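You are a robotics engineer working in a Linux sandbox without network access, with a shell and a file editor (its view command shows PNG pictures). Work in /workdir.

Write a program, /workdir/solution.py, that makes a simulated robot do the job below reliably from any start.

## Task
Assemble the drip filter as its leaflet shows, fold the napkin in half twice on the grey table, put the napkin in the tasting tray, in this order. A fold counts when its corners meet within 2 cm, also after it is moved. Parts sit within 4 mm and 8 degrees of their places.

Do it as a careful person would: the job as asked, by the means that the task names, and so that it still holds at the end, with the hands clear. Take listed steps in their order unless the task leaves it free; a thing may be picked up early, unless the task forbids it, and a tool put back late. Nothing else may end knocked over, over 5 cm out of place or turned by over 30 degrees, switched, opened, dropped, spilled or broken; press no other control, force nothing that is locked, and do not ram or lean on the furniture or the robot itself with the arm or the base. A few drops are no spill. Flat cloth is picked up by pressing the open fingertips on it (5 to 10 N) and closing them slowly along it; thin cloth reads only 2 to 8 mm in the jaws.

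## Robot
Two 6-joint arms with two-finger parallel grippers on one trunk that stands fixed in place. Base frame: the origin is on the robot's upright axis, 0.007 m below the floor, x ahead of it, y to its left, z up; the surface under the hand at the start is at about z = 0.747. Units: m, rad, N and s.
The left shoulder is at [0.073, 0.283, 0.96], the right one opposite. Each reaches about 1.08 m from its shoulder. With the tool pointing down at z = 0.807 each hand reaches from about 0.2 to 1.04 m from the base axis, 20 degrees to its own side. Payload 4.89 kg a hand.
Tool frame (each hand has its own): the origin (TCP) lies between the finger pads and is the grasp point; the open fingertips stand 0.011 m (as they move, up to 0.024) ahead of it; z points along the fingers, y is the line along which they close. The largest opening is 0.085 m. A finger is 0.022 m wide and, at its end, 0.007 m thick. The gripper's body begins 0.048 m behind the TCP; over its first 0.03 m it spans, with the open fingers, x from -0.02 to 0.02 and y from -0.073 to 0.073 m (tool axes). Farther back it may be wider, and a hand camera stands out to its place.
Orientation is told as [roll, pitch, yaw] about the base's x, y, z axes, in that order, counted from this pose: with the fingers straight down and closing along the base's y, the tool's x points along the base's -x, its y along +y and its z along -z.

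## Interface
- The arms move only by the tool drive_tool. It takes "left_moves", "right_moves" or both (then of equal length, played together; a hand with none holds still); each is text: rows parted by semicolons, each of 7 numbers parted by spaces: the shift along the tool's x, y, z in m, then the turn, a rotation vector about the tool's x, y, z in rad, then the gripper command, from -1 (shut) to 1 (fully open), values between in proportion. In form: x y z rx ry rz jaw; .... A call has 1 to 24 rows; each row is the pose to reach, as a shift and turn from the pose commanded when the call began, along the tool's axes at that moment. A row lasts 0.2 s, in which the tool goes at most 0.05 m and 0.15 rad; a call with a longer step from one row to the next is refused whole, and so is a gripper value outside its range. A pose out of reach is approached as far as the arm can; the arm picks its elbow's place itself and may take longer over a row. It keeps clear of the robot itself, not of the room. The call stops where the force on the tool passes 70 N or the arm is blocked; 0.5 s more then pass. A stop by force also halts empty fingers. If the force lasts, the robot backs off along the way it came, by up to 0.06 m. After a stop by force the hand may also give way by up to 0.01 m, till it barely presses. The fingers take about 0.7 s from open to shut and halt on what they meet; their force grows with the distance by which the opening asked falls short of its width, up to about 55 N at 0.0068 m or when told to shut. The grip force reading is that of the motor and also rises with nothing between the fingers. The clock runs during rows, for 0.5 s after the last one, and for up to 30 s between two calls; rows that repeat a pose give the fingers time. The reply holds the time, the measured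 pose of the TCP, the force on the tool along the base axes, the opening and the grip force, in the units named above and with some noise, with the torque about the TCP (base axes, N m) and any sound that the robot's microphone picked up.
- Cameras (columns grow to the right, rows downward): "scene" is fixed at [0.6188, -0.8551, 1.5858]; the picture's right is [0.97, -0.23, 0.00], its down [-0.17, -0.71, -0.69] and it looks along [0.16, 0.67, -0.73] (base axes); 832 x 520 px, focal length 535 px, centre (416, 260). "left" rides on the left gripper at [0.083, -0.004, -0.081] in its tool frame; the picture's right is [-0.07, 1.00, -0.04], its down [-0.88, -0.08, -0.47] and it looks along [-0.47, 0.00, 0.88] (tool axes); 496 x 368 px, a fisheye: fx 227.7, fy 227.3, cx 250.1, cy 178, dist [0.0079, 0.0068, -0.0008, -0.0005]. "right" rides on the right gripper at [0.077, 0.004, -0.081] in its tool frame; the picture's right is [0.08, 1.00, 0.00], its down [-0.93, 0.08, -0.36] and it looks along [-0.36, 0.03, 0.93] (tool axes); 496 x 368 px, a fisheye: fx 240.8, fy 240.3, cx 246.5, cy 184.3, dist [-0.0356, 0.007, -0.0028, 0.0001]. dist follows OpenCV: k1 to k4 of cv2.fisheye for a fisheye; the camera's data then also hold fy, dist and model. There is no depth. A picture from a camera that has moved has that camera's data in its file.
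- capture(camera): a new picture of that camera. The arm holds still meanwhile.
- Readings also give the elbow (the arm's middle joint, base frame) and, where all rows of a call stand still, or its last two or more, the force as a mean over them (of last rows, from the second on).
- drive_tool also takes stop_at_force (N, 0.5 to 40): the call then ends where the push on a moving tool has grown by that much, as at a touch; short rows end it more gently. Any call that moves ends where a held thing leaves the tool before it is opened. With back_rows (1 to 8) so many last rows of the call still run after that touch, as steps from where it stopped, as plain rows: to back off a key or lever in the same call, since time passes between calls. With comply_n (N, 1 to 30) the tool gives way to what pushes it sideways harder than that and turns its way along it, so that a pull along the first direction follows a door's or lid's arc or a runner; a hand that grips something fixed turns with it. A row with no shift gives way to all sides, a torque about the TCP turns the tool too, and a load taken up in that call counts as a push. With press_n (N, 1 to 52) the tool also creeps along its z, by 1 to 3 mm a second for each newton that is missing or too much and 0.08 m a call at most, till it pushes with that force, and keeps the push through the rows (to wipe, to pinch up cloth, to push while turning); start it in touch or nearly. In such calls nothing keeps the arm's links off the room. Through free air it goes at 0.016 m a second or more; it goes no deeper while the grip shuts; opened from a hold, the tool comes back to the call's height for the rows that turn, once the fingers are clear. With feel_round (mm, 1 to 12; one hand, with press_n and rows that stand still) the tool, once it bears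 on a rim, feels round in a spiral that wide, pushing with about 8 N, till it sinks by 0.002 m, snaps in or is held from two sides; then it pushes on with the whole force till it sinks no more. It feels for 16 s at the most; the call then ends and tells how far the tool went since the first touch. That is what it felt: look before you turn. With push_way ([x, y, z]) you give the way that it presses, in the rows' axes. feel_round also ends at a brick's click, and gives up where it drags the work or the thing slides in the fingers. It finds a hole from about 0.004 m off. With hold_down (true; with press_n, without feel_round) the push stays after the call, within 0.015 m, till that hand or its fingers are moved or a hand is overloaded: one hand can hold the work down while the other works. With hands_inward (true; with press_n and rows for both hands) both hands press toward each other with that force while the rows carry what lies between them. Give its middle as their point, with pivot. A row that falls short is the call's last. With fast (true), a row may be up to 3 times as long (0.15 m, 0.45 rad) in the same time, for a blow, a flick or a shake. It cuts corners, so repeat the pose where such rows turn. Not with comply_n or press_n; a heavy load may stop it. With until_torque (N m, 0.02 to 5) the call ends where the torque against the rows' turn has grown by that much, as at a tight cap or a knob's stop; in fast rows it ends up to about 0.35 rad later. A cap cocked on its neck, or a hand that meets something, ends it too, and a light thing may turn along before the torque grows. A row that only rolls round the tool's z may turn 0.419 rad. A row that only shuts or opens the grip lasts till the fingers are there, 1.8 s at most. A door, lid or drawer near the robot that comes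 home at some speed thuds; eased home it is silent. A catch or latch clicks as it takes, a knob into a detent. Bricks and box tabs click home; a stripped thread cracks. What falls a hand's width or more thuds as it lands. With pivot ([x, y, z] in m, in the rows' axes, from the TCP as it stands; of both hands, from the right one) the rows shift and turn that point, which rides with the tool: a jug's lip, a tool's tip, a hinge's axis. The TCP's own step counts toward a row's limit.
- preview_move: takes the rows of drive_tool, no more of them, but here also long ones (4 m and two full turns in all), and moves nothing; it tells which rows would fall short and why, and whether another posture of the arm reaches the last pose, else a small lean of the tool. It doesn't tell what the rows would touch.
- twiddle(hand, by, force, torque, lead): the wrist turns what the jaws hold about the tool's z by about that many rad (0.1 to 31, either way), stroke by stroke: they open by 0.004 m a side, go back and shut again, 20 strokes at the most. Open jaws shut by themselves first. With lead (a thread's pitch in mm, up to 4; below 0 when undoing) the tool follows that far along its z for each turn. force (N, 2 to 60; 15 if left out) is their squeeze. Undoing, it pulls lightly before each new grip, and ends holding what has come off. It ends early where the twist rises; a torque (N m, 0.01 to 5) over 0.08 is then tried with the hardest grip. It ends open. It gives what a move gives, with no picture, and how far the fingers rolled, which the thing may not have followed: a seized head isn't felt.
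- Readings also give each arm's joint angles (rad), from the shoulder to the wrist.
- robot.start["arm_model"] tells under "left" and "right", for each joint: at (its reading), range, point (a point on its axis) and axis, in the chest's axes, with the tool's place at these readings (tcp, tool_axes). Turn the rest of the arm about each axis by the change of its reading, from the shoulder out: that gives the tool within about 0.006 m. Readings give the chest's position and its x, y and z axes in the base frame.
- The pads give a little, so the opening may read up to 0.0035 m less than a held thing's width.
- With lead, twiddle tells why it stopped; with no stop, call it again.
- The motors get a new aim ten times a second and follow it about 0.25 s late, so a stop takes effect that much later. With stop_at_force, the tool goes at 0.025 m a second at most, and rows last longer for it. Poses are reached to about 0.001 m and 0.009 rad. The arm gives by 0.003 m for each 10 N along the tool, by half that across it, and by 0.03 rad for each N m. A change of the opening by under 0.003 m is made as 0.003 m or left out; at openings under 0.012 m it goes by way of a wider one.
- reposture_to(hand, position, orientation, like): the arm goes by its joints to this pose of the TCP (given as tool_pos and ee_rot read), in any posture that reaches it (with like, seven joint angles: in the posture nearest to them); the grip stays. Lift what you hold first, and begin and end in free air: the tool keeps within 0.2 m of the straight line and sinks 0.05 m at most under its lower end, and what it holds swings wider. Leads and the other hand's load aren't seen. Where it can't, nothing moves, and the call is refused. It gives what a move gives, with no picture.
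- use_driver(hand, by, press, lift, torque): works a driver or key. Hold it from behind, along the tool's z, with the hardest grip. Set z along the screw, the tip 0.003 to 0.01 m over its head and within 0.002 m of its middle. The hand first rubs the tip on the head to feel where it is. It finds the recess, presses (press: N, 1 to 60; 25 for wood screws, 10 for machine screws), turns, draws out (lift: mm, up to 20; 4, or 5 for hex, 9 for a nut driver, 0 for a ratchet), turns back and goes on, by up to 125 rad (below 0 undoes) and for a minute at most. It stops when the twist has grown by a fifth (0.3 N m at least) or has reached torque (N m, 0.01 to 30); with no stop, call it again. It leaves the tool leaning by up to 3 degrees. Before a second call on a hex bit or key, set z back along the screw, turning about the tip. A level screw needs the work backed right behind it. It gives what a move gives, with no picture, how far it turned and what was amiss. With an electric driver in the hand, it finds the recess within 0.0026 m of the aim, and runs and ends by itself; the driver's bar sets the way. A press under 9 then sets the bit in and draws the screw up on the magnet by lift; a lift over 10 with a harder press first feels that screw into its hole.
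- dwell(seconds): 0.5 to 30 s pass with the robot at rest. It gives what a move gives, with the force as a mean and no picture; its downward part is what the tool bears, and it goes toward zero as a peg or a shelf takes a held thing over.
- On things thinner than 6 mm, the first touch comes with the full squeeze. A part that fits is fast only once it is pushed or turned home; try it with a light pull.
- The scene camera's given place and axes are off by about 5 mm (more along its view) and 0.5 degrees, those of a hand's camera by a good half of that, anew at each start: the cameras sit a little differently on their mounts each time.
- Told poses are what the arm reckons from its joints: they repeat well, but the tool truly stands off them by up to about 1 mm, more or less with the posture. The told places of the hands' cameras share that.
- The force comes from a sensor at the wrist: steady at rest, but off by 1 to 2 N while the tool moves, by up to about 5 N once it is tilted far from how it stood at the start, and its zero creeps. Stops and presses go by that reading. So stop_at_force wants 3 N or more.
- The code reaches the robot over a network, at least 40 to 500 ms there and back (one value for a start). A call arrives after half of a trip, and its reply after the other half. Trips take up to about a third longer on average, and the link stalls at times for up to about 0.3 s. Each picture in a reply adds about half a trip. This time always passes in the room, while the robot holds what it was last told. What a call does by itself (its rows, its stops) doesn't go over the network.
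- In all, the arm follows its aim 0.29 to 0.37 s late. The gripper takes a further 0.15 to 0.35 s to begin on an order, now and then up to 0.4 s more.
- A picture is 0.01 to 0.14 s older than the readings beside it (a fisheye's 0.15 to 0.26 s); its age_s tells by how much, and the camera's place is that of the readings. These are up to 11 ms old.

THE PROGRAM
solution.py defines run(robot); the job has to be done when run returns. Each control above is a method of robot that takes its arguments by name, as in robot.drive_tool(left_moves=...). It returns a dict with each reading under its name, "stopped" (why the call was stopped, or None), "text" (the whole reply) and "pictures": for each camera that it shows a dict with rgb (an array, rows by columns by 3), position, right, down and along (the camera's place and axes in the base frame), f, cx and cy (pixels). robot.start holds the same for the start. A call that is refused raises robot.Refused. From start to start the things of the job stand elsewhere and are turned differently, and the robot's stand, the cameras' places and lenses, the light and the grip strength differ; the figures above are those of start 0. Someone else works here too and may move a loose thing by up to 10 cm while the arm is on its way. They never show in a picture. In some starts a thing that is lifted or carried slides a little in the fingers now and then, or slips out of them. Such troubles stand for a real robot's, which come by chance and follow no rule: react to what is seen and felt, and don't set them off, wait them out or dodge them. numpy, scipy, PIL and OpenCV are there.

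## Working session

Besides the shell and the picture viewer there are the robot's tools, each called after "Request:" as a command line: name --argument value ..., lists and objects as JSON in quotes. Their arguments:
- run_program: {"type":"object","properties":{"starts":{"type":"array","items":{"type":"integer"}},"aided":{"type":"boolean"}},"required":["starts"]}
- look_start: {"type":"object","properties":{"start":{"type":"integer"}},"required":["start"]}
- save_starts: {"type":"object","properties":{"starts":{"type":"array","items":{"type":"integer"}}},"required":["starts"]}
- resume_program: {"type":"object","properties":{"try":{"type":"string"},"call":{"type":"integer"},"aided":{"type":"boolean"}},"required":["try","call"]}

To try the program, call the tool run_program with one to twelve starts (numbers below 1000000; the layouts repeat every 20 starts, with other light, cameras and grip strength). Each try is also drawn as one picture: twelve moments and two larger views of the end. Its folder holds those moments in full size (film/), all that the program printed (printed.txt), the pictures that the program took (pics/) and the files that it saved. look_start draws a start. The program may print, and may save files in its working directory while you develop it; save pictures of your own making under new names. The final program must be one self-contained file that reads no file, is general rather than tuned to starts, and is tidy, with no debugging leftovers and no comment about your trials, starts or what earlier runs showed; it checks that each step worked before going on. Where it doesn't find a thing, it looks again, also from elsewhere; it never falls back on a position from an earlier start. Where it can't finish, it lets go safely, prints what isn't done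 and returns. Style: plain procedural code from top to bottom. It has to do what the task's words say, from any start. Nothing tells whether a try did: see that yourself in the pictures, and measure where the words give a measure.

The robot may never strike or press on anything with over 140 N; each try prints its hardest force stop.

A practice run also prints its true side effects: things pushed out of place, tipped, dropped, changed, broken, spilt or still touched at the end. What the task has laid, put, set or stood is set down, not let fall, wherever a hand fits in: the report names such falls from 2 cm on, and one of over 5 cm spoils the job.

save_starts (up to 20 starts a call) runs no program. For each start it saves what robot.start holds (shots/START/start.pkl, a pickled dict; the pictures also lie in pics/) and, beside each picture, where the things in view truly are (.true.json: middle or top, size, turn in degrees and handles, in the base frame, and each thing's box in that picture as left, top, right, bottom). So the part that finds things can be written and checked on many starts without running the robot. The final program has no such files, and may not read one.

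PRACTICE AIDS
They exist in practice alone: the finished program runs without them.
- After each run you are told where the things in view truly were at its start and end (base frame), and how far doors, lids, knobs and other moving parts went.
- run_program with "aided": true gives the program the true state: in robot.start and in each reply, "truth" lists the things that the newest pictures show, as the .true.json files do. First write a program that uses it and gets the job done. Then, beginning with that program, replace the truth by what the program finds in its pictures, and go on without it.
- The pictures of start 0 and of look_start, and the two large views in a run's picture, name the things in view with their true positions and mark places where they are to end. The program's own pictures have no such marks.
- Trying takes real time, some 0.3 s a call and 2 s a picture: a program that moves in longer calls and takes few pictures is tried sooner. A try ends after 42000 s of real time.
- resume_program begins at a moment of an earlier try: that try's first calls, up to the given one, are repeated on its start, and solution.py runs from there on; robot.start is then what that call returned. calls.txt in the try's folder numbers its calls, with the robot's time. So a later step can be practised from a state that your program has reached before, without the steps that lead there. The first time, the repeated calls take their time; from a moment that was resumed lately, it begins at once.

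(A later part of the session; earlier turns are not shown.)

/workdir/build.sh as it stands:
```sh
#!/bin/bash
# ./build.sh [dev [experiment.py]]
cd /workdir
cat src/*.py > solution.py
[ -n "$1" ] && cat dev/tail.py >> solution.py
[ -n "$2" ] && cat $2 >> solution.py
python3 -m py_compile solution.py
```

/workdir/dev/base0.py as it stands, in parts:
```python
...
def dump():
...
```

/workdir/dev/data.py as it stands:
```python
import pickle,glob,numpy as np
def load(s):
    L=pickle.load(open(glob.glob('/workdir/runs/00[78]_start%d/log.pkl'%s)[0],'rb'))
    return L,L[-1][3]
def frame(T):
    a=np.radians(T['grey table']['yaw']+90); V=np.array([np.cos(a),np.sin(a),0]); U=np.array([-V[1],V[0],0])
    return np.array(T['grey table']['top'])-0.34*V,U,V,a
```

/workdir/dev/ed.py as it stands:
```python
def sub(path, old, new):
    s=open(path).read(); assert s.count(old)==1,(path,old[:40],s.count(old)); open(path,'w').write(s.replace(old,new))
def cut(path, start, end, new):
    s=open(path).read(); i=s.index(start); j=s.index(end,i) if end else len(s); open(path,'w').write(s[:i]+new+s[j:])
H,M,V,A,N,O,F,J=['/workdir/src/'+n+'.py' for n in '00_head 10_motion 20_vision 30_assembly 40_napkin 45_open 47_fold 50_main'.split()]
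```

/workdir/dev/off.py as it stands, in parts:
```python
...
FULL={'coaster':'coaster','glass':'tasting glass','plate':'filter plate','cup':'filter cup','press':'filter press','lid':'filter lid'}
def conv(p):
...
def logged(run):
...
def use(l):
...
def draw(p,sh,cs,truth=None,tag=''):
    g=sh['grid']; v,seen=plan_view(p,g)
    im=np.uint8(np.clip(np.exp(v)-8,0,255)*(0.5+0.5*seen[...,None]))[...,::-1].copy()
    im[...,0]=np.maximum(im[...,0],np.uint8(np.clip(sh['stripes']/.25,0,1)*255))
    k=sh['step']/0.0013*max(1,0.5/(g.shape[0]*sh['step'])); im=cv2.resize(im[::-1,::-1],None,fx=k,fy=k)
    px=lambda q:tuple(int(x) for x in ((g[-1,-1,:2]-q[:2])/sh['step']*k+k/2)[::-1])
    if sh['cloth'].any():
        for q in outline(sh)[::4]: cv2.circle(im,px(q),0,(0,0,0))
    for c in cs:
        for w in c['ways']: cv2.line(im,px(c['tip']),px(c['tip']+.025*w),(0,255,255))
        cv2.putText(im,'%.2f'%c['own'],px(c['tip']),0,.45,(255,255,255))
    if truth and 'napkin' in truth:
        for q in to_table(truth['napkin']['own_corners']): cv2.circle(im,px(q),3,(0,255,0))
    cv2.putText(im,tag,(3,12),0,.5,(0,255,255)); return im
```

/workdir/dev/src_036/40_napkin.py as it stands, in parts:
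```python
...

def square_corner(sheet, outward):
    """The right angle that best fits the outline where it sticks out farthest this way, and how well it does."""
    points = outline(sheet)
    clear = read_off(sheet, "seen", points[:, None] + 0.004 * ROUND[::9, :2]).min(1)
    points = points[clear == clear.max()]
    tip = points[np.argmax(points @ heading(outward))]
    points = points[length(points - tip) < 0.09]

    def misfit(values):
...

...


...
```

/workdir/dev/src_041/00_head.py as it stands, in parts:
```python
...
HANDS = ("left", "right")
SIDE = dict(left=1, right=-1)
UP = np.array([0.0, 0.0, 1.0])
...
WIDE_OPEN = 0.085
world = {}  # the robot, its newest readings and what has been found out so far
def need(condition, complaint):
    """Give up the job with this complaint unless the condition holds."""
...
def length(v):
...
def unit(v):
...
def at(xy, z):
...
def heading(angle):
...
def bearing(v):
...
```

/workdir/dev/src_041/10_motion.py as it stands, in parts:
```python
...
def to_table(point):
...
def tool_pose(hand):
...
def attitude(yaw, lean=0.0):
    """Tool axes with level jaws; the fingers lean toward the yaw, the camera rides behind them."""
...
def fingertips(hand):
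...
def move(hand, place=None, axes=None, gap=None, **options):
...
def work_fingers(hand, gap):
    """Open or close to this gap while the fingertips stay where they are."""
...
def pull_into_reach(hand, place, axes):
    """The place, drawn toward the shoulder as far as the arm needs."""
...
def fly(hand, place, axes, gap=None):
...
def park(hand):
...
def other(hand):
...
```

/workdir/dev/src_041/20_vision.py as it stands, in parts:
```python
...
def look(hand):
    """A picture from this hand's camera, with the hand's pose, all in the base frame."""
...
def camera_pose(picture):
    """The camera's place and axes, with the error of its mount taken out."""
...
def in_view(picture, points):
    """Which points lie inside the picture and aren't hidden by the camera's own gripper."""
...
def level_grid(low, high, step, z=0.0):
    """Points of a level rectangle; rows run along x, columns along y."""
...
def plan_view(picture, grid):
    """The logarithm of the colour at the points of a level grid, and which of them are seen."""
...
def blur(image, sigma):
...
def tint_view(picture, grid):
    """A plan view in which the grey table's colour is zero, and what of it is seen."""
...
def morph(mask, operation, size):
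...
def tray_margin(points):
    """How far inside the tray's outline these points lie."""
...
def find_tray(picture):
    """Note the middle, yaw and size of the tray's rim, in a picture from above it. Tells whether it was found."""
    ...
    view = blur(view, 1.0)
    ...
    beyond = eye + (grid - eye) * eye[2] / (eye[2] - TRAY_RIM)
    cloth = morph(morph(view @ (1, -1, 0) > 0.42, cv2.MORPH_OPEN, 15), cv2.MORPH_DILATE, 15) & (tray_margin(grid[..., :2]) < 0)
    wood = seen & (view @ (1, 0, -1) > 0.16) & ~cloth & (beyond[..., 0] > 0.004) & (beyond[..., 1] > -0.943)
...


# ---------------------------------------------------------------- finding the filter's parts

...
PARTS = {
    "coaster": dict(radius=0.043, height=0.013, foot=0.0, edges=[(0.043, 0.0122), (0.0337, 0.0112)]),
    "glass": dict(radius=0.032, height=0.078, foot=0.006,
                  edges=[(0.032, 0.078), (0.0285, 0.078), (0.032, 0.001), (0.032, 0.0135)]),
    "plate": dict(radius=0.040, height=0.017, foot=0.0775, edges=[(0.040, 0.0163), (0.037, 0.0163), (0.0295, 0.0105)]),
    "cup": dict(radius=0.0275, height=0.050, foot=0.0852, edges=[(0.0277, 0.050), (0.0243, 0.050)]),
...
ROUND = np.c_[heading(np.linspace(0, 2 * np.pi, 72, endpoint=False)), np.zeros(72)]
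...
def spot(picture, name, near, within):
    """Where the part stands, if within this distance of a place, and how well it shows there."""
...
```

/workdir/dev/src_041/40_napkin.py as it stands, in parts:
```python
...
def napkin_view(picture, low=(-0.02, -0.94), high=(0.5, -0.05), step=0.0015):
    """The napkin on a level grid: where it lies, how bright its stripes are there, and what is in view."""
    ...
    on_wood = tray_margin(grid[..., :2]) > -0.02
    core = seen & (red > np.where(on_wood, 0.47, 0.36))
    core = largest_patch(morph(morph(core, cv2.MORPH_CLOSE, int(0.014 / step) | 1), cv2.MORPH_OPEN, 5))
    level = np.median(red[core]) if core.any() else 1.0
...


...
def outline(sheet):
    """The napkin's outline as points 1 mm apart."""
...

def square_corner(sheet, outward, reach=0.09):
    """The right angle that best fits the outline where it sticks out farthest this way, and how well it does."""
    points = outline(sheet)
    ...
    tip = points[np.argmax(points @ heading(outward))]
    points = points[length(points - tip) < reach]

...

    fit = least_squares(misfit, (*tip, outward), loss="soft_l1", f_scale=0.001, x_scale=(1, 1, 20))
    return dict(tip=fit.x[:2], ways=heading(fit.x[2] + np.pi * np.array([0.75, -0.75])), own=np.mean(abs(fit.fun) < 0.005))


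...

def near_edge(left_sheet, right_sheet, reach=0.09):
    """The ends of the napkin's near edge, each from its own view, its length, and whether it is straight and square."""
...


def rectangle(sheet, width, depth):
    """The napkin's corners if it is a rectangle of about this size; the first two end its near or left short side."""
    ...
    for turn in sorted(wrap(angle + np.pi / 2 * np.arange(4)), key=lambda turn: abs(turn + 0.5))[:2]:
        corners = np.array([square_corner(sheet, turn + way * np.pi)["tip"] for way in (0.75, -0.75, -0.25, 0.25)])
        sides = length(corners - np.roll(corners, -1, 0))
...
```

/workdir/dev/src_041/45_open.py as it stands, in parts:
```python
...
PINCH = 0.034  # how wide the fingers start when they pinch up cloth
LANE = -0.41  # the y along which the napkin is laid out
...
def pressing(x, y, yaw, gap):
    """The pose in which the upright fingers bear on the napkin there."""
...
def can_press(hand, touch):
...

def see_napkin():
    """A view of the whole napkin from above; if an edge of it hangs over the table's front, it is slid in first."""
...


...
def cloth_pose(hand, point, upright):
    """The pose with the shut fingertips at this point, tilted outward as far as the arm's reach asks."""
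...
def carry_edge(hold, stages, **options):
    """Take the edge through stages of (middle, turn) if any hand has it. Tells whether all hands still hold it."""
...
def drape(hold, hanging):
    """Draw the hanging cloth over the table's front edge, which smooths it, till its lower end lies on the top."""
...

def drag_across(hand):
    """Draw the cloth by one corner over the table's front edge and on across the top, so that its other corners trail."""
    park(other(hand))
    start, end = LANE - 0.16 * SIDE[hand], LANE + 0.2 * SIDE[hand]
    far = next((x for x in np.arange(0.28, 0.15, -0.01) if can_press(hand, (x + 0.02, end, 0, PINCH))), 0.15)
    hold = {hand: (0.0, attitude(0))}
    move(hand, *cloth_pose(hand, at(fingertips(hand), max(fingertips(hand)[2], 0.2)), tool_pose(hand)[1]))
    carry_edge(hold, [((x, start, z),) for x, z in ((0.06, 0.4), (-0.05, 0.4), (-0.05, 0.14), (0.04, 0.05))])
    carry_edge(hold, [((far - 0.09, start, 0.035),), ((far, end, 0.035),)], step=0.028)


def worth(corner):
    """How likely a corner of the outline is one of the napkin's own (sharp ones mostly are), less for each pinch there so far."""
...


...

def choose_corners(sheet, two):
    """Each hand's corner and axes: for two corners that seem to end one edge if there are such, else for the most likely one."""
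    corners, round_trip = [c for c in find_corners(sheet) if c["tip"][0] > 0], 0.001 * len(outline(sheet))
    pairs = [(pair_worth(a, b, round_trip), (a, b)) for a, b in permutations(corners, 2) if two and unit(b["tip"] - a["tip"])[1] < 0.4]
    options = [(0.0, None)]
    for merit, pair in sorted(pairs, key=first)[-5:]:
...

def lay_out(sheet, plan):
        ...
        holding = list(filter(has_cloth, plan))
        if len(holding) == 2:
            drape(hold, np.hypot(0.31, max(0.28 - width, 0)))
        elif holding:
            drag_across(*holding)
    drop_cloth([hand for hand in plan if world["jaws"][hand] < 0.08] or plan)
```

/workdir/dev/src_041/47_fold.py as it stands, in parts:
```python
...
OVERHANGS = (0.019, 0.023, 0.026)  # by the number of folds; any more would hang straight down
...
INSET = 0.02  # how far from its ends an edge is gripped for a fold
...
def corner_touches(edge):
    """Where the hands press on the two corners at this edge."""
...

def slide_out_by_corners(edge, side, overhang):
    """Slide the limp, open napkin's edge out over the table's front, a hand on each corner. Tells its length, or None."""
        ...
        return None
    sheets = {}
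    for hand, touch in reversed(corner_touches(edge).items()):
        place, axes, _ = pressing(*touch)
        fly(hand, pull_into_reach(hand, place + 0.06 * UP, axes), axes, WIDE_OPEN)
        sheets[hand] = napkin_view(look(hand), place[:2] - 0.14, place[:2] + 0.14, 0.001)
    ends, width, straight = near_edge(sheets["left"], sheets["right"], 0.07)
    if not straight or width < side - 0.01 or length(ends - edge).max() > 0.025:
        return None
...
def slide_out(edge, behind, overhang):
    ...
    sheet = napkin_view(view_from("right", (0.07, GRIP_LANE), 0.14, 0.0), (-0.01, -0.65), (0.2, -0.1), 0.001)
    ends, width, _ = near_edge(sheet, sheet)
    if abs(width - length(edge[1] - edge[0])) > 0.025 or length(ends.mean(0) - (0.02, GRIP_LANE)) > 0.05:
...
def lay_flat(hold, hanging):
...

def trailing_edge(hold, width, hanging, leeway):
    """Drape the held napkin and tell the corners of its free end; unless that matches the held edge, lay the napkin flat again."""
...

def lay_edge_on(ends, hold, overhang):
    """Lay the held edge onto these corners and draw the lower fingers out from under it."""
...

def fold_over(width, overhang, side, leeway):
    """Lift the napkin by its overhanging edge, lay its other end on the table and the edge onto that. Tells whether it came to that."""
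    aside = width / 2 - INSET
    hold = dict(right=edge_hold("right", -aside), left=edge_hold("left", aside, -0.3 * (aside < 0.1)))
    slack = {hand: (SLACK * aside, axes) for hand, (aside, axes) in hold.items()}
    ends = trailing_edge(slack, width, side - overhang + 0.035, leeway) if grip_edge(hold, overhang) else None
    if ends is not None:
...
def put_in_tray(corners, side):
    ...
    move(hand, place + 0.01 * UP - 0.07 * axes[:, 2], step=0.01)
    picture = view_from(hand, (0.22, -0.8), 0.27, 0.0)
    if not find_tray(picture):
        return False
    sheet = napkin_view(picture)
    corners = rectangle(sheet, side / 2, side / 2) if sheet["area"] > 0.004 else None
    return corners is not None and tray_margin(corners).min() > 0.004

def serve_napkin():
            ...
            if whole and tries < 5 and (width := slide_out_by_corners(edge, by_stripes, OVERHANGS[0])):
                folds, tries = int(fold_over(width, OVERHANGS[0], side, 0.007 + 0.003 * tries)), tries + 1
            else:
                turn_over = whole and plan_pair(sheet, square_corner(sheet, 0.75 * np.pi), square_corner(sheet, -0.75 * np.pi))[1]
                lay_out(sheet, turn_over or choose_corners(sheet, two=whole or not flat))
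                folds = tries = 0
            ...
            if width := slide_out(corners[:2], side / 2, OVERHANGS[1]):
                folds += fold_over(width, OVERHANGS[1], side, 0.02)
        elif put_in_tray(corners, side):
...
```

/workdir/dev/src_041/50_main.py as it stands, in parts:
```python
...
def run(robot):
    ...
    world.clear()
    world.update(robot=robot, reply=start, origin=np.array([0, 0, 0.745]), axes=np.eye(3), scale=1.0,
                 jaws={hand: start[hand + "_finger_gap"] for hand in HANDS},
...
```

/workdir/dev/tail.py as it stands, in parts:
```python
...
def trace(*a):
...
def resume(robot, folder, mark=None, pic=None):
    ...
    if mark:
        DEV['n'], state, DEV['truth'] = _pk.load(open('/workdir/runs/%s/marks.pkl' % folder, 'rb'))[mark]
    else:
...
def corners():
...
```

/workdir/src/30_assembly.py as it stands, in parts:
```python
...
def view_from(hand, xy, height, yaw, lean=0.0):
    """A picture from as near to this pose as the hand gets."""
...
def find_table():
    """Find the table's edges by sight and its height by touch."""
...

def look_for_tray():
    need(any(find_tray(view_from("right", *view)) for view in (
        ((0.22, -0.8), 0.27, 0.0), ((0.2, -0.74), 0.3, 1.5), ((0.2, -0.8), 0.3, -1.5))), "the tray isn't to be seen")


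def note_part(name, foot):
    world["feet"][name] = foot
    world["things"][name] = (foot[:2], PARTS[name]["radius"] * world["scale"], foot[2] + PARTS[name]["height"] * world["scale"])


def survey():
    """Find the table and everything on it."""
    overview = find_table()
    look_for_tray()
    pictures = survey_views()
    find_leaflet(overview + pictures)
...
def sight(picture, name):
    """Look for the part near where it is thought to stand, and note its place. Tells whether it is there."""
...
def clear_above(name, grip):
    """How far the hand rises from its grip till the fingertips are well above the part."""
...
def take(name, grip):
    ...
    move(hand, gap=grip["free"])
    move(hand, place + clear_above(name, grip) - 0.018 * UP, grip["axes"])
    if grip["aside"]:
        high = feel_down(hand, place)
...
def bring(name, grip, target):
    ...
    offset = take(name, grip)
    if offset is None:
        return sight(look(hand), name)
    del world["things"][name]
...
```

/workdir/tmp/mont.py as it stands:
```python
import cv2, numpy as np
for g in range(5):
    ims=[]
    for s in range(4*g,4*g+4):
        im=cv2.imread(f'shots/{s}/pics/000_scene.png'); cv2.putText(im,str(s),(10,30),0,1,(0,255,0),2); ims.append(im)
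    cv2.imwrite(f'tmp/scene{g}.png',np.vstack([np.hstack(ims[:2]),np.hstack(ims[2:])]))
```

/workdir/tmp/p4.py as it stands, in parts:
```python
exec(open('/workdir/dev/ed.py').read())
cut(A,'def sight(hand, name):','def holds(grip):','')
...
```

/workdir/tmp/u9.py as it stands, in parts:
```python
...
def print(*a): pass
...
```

View /workdir/tmp/a.png

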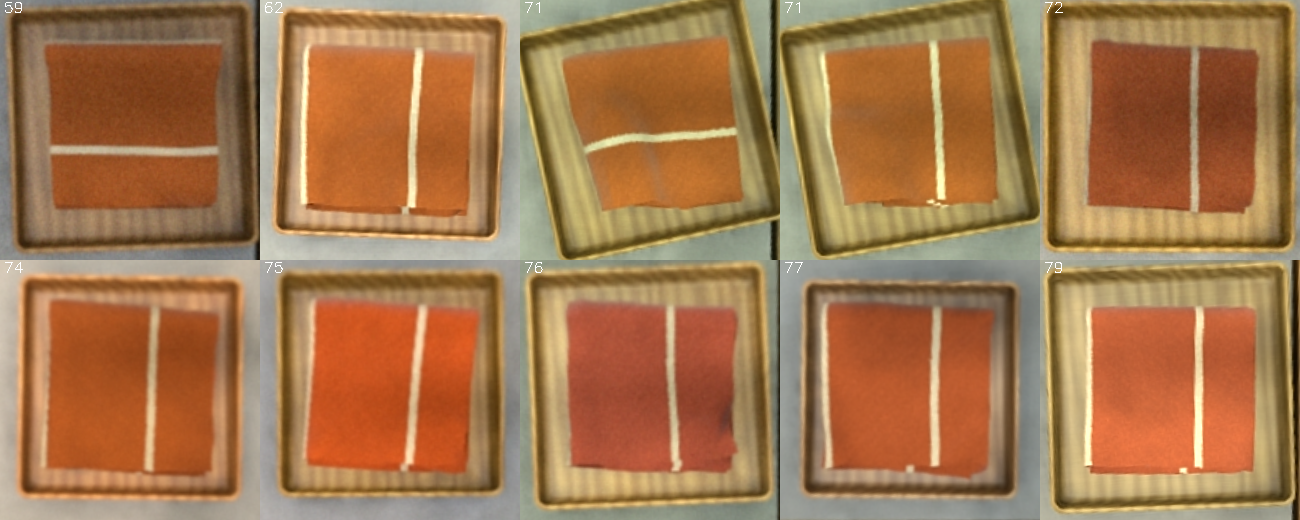

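```bash
cd /workdir && cat > tmp/v9.py <<'E'
exec(open('/workdir/dev/off.py').read())
out=[]
for d in sorted(glob.glob('/workdir/runs/03[67]*')+glob.glob('/workdir/runs/04*')):
  L=logged(d.split('/')[-1]); f=[l for l in L if l['where'].startswith('view_from<put_in')]; e=[l for l in L if l['where'].startswith('view_from<<genexpr><look_for_tray')]
  if not f or not e: continue
  p=use(f[0]); m=world['tray'][0]; g=level_grid(m-.15,m+.15,.0015,.01); mg=tray_margin(g[...,:2])
  r=blur(tint_view(p,g)[0]@(1,-1,0),.8); w=blur(tint_view(conv(e[0]['pic']),g)[0]@(1,-1,0),.8)
  out.append('%s n%.0f w%.0f/%.0f'%(d[-2:],100*np.median(r[mg>.06]),100*np.median(w[mg>0]),100*np.percentile(w[mg>0],99)))
print(' | '.join(out))
E
python3 tmp/v9.py; cat > tmp/v10.py <<'E'
exec(open('/workdir/dev/off.py').read())
R=[]
for d in sorted(glob.glob('/workdir/runs/04*')):
  L=logged(d.split('/')[-1])
  for i,l in enumerate(L):
    if not l['where'].startswith('sight'): continue
    p=use(l); me=l['where'].split('<')[0][6:]
    for n in PARTS:
        if n==me or n in world['stacked']: continue
        f=world['feet'][n]; rim=f+UP*PARTS[n]['edges'][0][1]
        vis=in_view(p,rim+PARTS[n]['radius']*ROUND).mean(); ray=unit(rim-camera_pose(p)[0])[2]
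        if vis<.5: continue
        t=l['truth'][FULL[n]]; off=length((to_table(t['centre'])-f)[:2])
        R.append((d[-11:],i,n,vis,ray,off,spot(p,n,f,.008)[1]))
pickle.dump(R,open('/workdir/tmp/others.pkl','wb'))
for n in PARTS:
    print(n,*['%s:%d %s'%(lo,len(s),np.round(np.percentile(s,[0,10,50]),2)) for lo in(-1,-.7,-.5,-.35) for s in [[r[6] for r in R if r[2]==n and r[3]>.8 and lo<r[4]<{-1:-.7,-.7:-.5,-.5:-.35,-.35:0}[lo] and r[5]<.01]] if s])
seen=set()
for r in R:
    if r[5]>.01 and (r[0],r[2]) not in seen: seen.add((r[0],r[2])); print('%s %d %s vis %.1f ray %.2f off %.3f score %.2f'%r)
E
python3 tmp/v10.py
```

```text
40 n75 w23/38 | 42 n62 w23/36 | 44 n74 w23/38 | 54 n60 w21/36 | 41 n63 w18/29 | 43 n61 w19/31 | 45 n72 w18/32 | 46 n62 w20/35 | 48 n66 w25/43 | 49 n65 w22/35 | 51 n76 w19/32 | 52 n90 w23/40 | 53 n73 w16/28 | 55 n62 w20/33 | 56 n61 w18/30 | 57 n59 w19/28 | 58 n79 w25/40 | 59 n61 w23/37 | 60 n68 w20/34 | 67 n86 w24/41 | 70 n68 w19/33 | 59 n61 w23/37 | 62 n57 w24/41 | 71 n55 w17/27 | 72 n62 w18/32 | 74 n62 w27/44 | 75 n81 w21/34 | 76 n75 w22/35 | 77 n70 w21/35 | 79 n65 w13/23
coaster -0.7:3 [0.47 0.53 0.77] -0.5:1 [0.79 0.79 0.79]
glass -1:1 [0.44 0.44 0.44] -0.7:1 [0.46 0.46 0.46] -0.5:2 [0.19 0.2  0.23] -0.35:1 [0.19 0.19 0.19]
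plate -1:19 [0.63 0.66 0.78] -0.7:6 [0.68 0.73 0.8 ] -0.5:1 [0.63 0.63 0.63]
cup -1:12 [0.75 0.75 0.93] -0.7:9 [0.72 0.77 0.83] -0.5:7 [0.51 0.51 0.52] -0.35:1 [0.28 0.28 0.28]
press -1:65 [0.17 0.67 0.75] -0.7:21 [0.19 0.4  0.6 ] -0.5:1 [0.45 0.45 0.45]
lid -1:52 [0.66 0.74 0.85] -0.7:27 [0.45 0.52 0.65] -0.5:4 [0.43 0.43 0.43]
```

```bash
cd /workdir && cat > tmp/v11.py <<'E'
exec(open('/workdir/dev/off.py').read())
ims=[]
for r in sys.argv[1:]:
  L=logged(r); m=pickle.load(open('/workdir/runs/%s/marks.pkl'%r,'rb')); keys=list(m)
  for k,k2 in zip(keys,keys[1:]):
    if k[0]!='l': continue
    l=[l for l in L if l['call']<=m[k][0] and 'see_napkin' in l['where']][-1]; p=use(l)
    g=level_grid((-.03,-.7),(.45,-.16),.0025,.007); v,_=plan_view(p,g); px=lambda q:tuple(int(x) for x in ((g[-1,-1,:2]-q[:2])/.0025)[::-1])
    im=np.uint8(np.clip((np.exp(v)-8)*1.2,0,255))[::-1,::-1,::-1].copy()
    for q in to_table(l['truth']['napkin']['own_corners']): cv2.circle(im,px(q),3,(0,255,0))
    for q in m[k2][1]['pinched'][len(m[k][1]['pinched']):]: cv2.circle(im,px(q),7,(255,0,0),2)
    cv2.putText(im,r[-2:]+' '+k[7:],(3,12),0,.45,(255,255,255)); ims.append(im)
while len(ims)%7: ims.append(0*ims[0])
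cv2.imwrite('/workdir/tmp/a.png',np.vstack([np.hstack(ims[i:i+7]) for i in range(0,len(ims),7)]))
E
python3 tmp/v11.py 041_start75 041_start79 041_start77 041_start62
```

```text
(no output)
```

View /workdir/tmp/a.png

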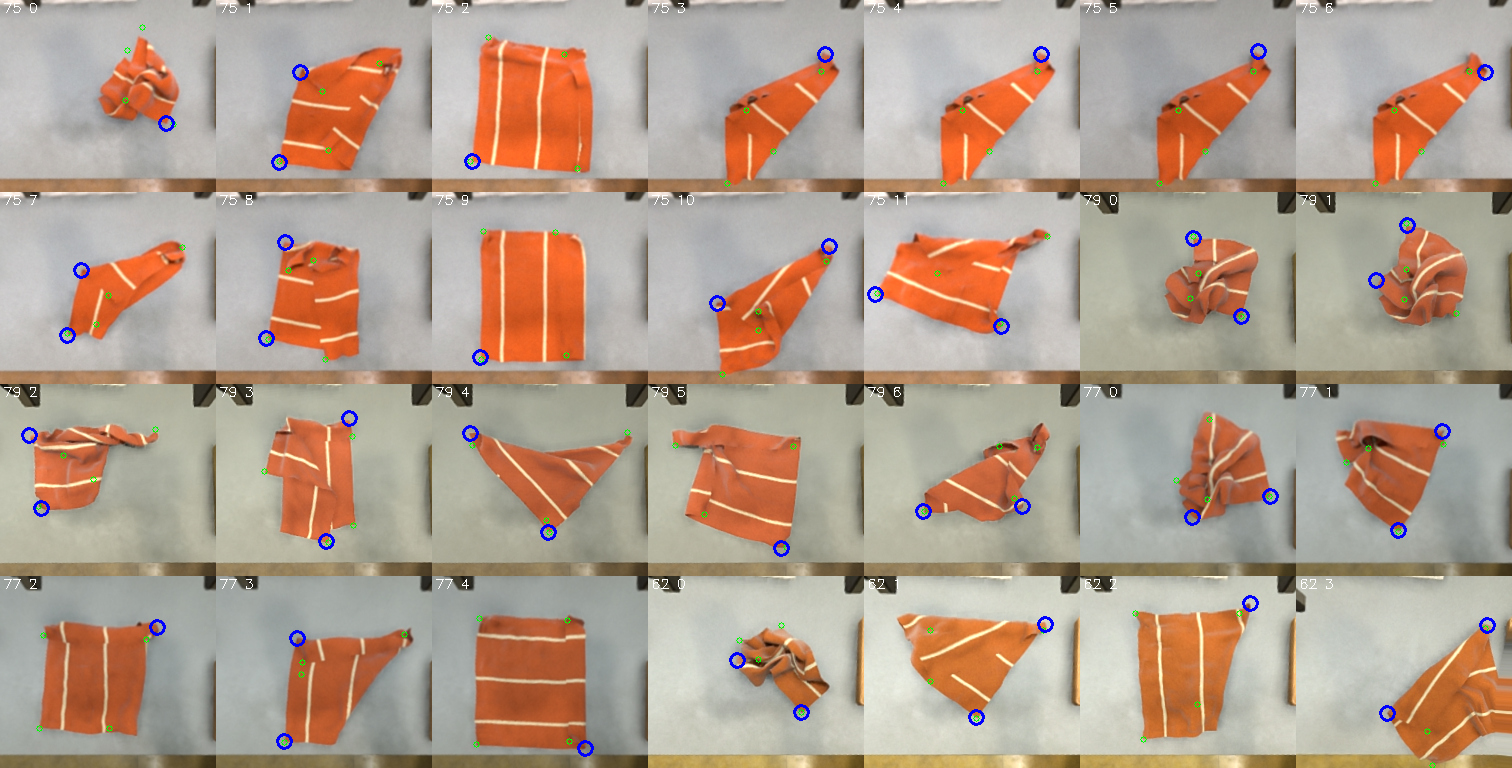

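```bash
cd /workdir && python3 - <<'E'
import re,glob,numpy as np
a=[];b=[]
for d in sorted(glob.glob('/workdir/runs/04*')):
    last=None
    for m in re.finditer(r'# sides \[([^]]*)\] of (\S+) (\S+) area (\S+)',open(d+'/trace.txt').read()):
        s=np.sort(np.array(m[1].split(),float))*1000
        if last is not None and abs(s-last).max()<.3: continue
        last=s
        if float(m[3])>.25: a.append('%s:%.0f/%.0f/%s'%(d[-2:],s[2:].mean()/2-s[:2].mean(),s[1]-s[0],m[4][1:])); side=s[2:].mean()
        else: b.append('%s:%.0f/%.0f'%(d[-2:],side/2-s.mean(),np.ptp(s)))
print(*a);print(*b)
E
cat > tmp/p5.py <<'E'
exec(open('/workdir/dev/ed.py').read())
# assembly
sub(A,'''    move(hand, place + clear_above(name, grip) - 0.018 * UP, grip["axes"])
''','''    move(hand, at(place, tool_pose(hand)[0][2] - 0.004), grip["axes"])
''')
sub(A,'''    if offset is None:
        return sight(look(hand), name)''','''    if offset is None:
        return False''')
# wood level
sub(V,'''    cloth = morph(morph(view @ (1, -1, 0) > 0.42,''','''    cloth = morph(morph(view @ (1, -1, 0) > world["wood"] + 0.2,''')
sub(A,'''    overview = find_table()
    look_for_tray()
''','''    overview = find_table()
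    world["wood"] = wood_redness(look_for_tray())
''')
cut(A,'def look_for_tray():','def note_part(','''def look_for_tray():
    """Find the tray from above. Tells the picture that shows it."""
    for view in (((0.22, -0.8), 0.27, 0.0), ((0.2, -0.74), 0.3, 1.5), ((0.2, -0.8), 0.3, -1.5)):
        if find_tray(picture := view_from("right", *view)):
            return picture
    need(False, "the tray isn't to be seen")


''')
sub(V,'''# ---------------------------------------------------------------- finding the filter's parts''','''def wood_redness(picture):
    """How red the empty tray is, to tell the napkin from it later."""
    middle = world["tray"][0]
    return np.median(tint_view(picture, level_grid(middle - 0.08, middle + 0.08, 0.002))[0] @ (1, -1, 0))


# ---------------------------------------------------------------- finding the filter's parts''')
sub(J,'scale=1.0,','scale=1.0, wood=0.22,')
sub(N,'np.where(on_wood, 0.47, 0.36)','np.where(on_wood, world["wood"] + 0.2, 0.36)')
sub(N,'int(0.014 / step)','int(0.018 / step)')
sub(F,'''    picture = view_from(hand, (0.22, -0.8), 0.27, 0.0)
    if not find_tray(picture):
        return False
    sheet = napkin_view(picture)
''','''    sheet = napkin_view(look_for_tray())
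''')
# tips
sub(N,'''"""The right angle that best fits the outline where it sticks out farthest this way, and how well it does."""''','''"""Where the outline sticks out farthest this way, the right angle that best fits it there, and how well that does."""''')
sub(N,'''dict(tip=fit.x[:2], ways''','''dict(tip=tip + 0.0015 * heading(outward), vertex=fit.x[:2],
                ways''')
sub(N,'''square_corner(sheet, turn + way * np.pi)["tip"]''','''square_corner(sheet, turn + way * np.pi)["vertex"]''')
cut(N,'def near_edge(','def rectangle(','''def near_edge(left_sheet, right_sheet, end="tip"):
    """The ends of the napkin's near edge, each from its own view, its length, and whether it is straight and square.

    An open napkin's edge ends at its corners' tips; where layers lie on each other, the fitted vertex is steadier.
    """
    if min(left_sheet["area"], right_sheet["area"]) < 0.004:
        return None, 0.0, False
    left, right = square_corner(left_sheet, 0.75 * np.pi), square_corner(right_sheet, -0.75 * np.pi)
    line = right[end] - left[end]
    straight = min(left["ways"][0] @ unit(line), -right["ways"][1] @ unit(line))
    bulge = max(np.max((outline(sheet) - left[end]) @ heading(bearing(line) - np.pi / 2)) for sheet in (left_sheet, right_sheet))
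    print("edge %.3f straight %.3f own %.2f %.2f" % (length(line), straight, left["own"], right["own"]), left[end], right[end], "bulge %.3f" % bulge, "blunt %.3f" % max(length(c["tip"] - c["vertex"]) for c in (left, right)))
    return np.array([left[end], right[end]]), length(line), straight > 0.975 and bulge < 0.025 and min(left["own"], right["own"]) > 0.7


''')
sub(N,'def square_corner(sheet, outward, reach=0.09):','def square_corner(sheet, outward):')
sub(N,'length(points - tip) < reach]','length(points - tip) < 0.09]')
sub(F,'''    for hand, touch in reversed(corner_touches(edge).items()):
        place, axes, _ = pressing(*touch)
        fly(hand, pull_into_reach(hand, place + 0.06 * UP, axes), axes, WIDE_OPEN)
        sheets[hand] = napkin_view(look(hand), place[:2] - 0.14, place[:2] + 0.14, 0.001)
    ends, width, straight = near_edge(sheets["left"], sheets["right"], 0.07)
''','''    ends, width, straight = near_edge(*(napkin_view(close_look(hand, end), end - 0.13, end + 0.13, 0.001) for hand, end in zip(HANDS, edge)))
''')
sub(F,'    sheets = {}\n','')
sub(F,'def slide_out_by_corners(','''def close_look(hand, xy):
    """A picture with the hand's camera close above this place."""
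    fly(hand, pull_into_reach(hand, at(xy + (0.08, 0), 0.08), attitude(0)), attitude(0), WIDE_OPEN)
    return look(hand)


def slide_out_by_corners(''')
sub(F,'''    ends, width, straight = near_edge(*(napkin_view(close_look(hand, end), end - 0.13, end + 0.13, 0.001) for hand, end in zip(HANDS, edge)))
''','''    right, left = (napkin_view(close_look(hand, end), end - 0.13, end + 0.13, 0.001) for hand, end in zip(HANDS[::-1], edge[::-1]))
    ends, width, straight = near_edge(left, right)
''')
sub(F,'ends, width, _ = near_edge(sheet, sheet)','ends, width, _ = near_edge(sheet, sheet, "vertex")')
cut(F,'def trailing_edge(','def lay_edge_on(','''def trailing_edge(hold, width, hanging, folds, leeway):
    """Drape the held napkin and tell where the held edge has to go; if the free end isn't neat, lay the napkin flat again."""
    if lay_flat(hold, hanging) and carry_edge(hold, [((0.23, LANE, 0.12),), ((0.16, LANE, 0.11),)], step=0.02):
        sheets = [napkin_view(look(hand), (-0.02, -0.68), (0.2, -0.15), 0.001) for hand in HANDS]
        ends, seen_width, straight = near_edge(*sheets, "vertex" if folds else "tip")
        if straight and max(abs(seen_width - width), 0.7 * np.ptp(ends[:, 0])) < leeway:
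            # In the second fold all four corners come to lie at the right end, so that end counts more.
            return ends + folds * np.array([-0.002, 0.35 * (width - seen_width)])
        lay_flat(hold, hanging)
    return None


''')
sub(F,'''def fold_over(width, overhang, side, leeway):''','''def fold_over(width, folds, side, leeway):''')
sub(F,'''    aside = width / 2 - INSET
''','''    overhang, aside = OVERHANGS[folds], width / 2 - INSET
''')
sub(F,'side - overhang + 0.035, leeway)','side - overhang + 0.035, folds, leeway)')
sub(F,'fold_over(width, OVERHANGS[0], side','fold_over(width, 0, side')
sub(F,'fold_over(width, OVERHANGS[1], side','fold_over(width, 1, side')
# spreading
sub(F,'choose_corners(sheet, two=whole or not flat)','choose_corners(sheet, sideways=flat and not whole)')
sub(O,'''def choose_corners(sheet, two):
    """Each hand's corner and axes: for two corners that seem to end one edge if there are such, else for the most likely one."""''','''def choose_corners(sheet, sideways):
    """Each hand's corner and axes: for two corners that seem to end one edge (a side edge, if asked), else for the most likely one."""''')
sub(O,'''for a, b in permutations(corners, 2) if two and unit(b["tip"] - a["tip"])[1] < 0.4]''','''for a, b in permutations(corners, 2)
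             if (-0.4 if sideways else -1) <= unit(b["tip"] - a["tip"])[1] < 0.4]''')
cut(O,'def drag_across(hand):','def worth(','''def drag_across(hand):
    """Let the cloth hang from one corner and lay it across the top. It stays over the table, since one grip may slip."""
    park(other(hand))
    start, end = LANE - 0.16 * SIDE[hand], LANE + 0.2 * SIDE[hand]
    far = next((x for x in np.arange(0.28, 0.15, -0.01) if can_press(hand, (x + 0.02, end, 0, PINCH))), 0.15)
    move(hand, *cloth_pose(hand, at(fingertips(hand), max(fingertips(hand)[2], 0.2)), tool_pose(hand)[1]))
    carry_edge({hand: (0.0, attitude(0))}, [((0.1, start, 0.42),), ((0.05 + far / 2, LANE, 0.2),), ((far, end, 0.035),)], step=0.03)


''')
sub(O,'''        if len(holding) == 2:
            drape(hold, np.hypot(0.31, max(0.28 - width, 0)))
        elif holding:
''','''        if len(holding) == 2:
            drape(hold, np.hypot(0.31, max(0.28 - width, 0)))
        elif holding:
            work_fingers(other(*holding), WIDE_OPEN if len(plan) == 1 else PINCH)
''')
sub(F,'''    look_for_tray()
    middle, yaw''','''    close_look(hand, corners[1])
    look_for_tray()
    middle, yaw''')
sub(F,'''    return corners is not None and tray_margin(corners).min() > 0.004''','''    if corners is not None: close_look(hand, corners[1])
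    return corners is not None and tray_margin(corners).min() > 0.004''')
E
python3 tmp/p5.py && ./build.sh dev
```

```text
51:6/2/.02 52:6/2/.05 53:3/3/.98 55:11/1/.09 55:4/3/.97 56:8/2/.00 57:5/1/.96 58:0/0/.99 59:4/0/.94 60:8/0/.97 67:8/3/.96 70:-1/6/.06 59:6/2/.97 62:9/4/.99 71:3/1/.98 71:9/1/.95 72:5/1/.01 74:5/5/.02 75:7/2/.01 76:9/1/.04 77:9/3/.02 79:8/4/.03
51:1/2 51:2/5 52:1/8 52:-0/10 53:2/4 53:2/6 55:1/4 55:-1/8 56:1/4 56:-0/6 57:2/2 57:2/9 58:-1/6 58:-1/5 59:3/6 59:2/8 60:1/5 60:2/3 67:2/4 67:4/6 70:-2/4 70:-4/5 59:5/7 59:2/9 62:3/3 62:2/4 71:2/4 71:43/91 71:92/28 71:3/4 71:6/8 72:1/9 72:0/3 74:0/4 74:-2/5 75:2/1 75:2/4 76:1/7 76:1/5 77:1/11 77:1/9 79:1/3 79:3/1
```

```bash
cd /workdir && ls && wc -l src/*.py && cat build.sh
```

```text
__pycache__
build.sh
dev
pics
runs
shots
solution.py
src
start0
tmp
   60 src/00_head.py
  231 src/10_motion.py
  349 src/20_vision.py
  346 src/30_assembly.py
  111 src/40_napkin.py
  258 src/45_open.py
  188 src/47_fold.py
   35 src/50_main.py
 1578 total
#!/bin/bash
# ./build.sh [dev [experiment.py]]
cd /workdir
cat src/*.py > solution.py
[ -n "$1" ] && cat dev/tail.py >> solution.py
[ -n "$2" ] && cat $2 >> solution.py
python3 -m py_compile solution.py
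```

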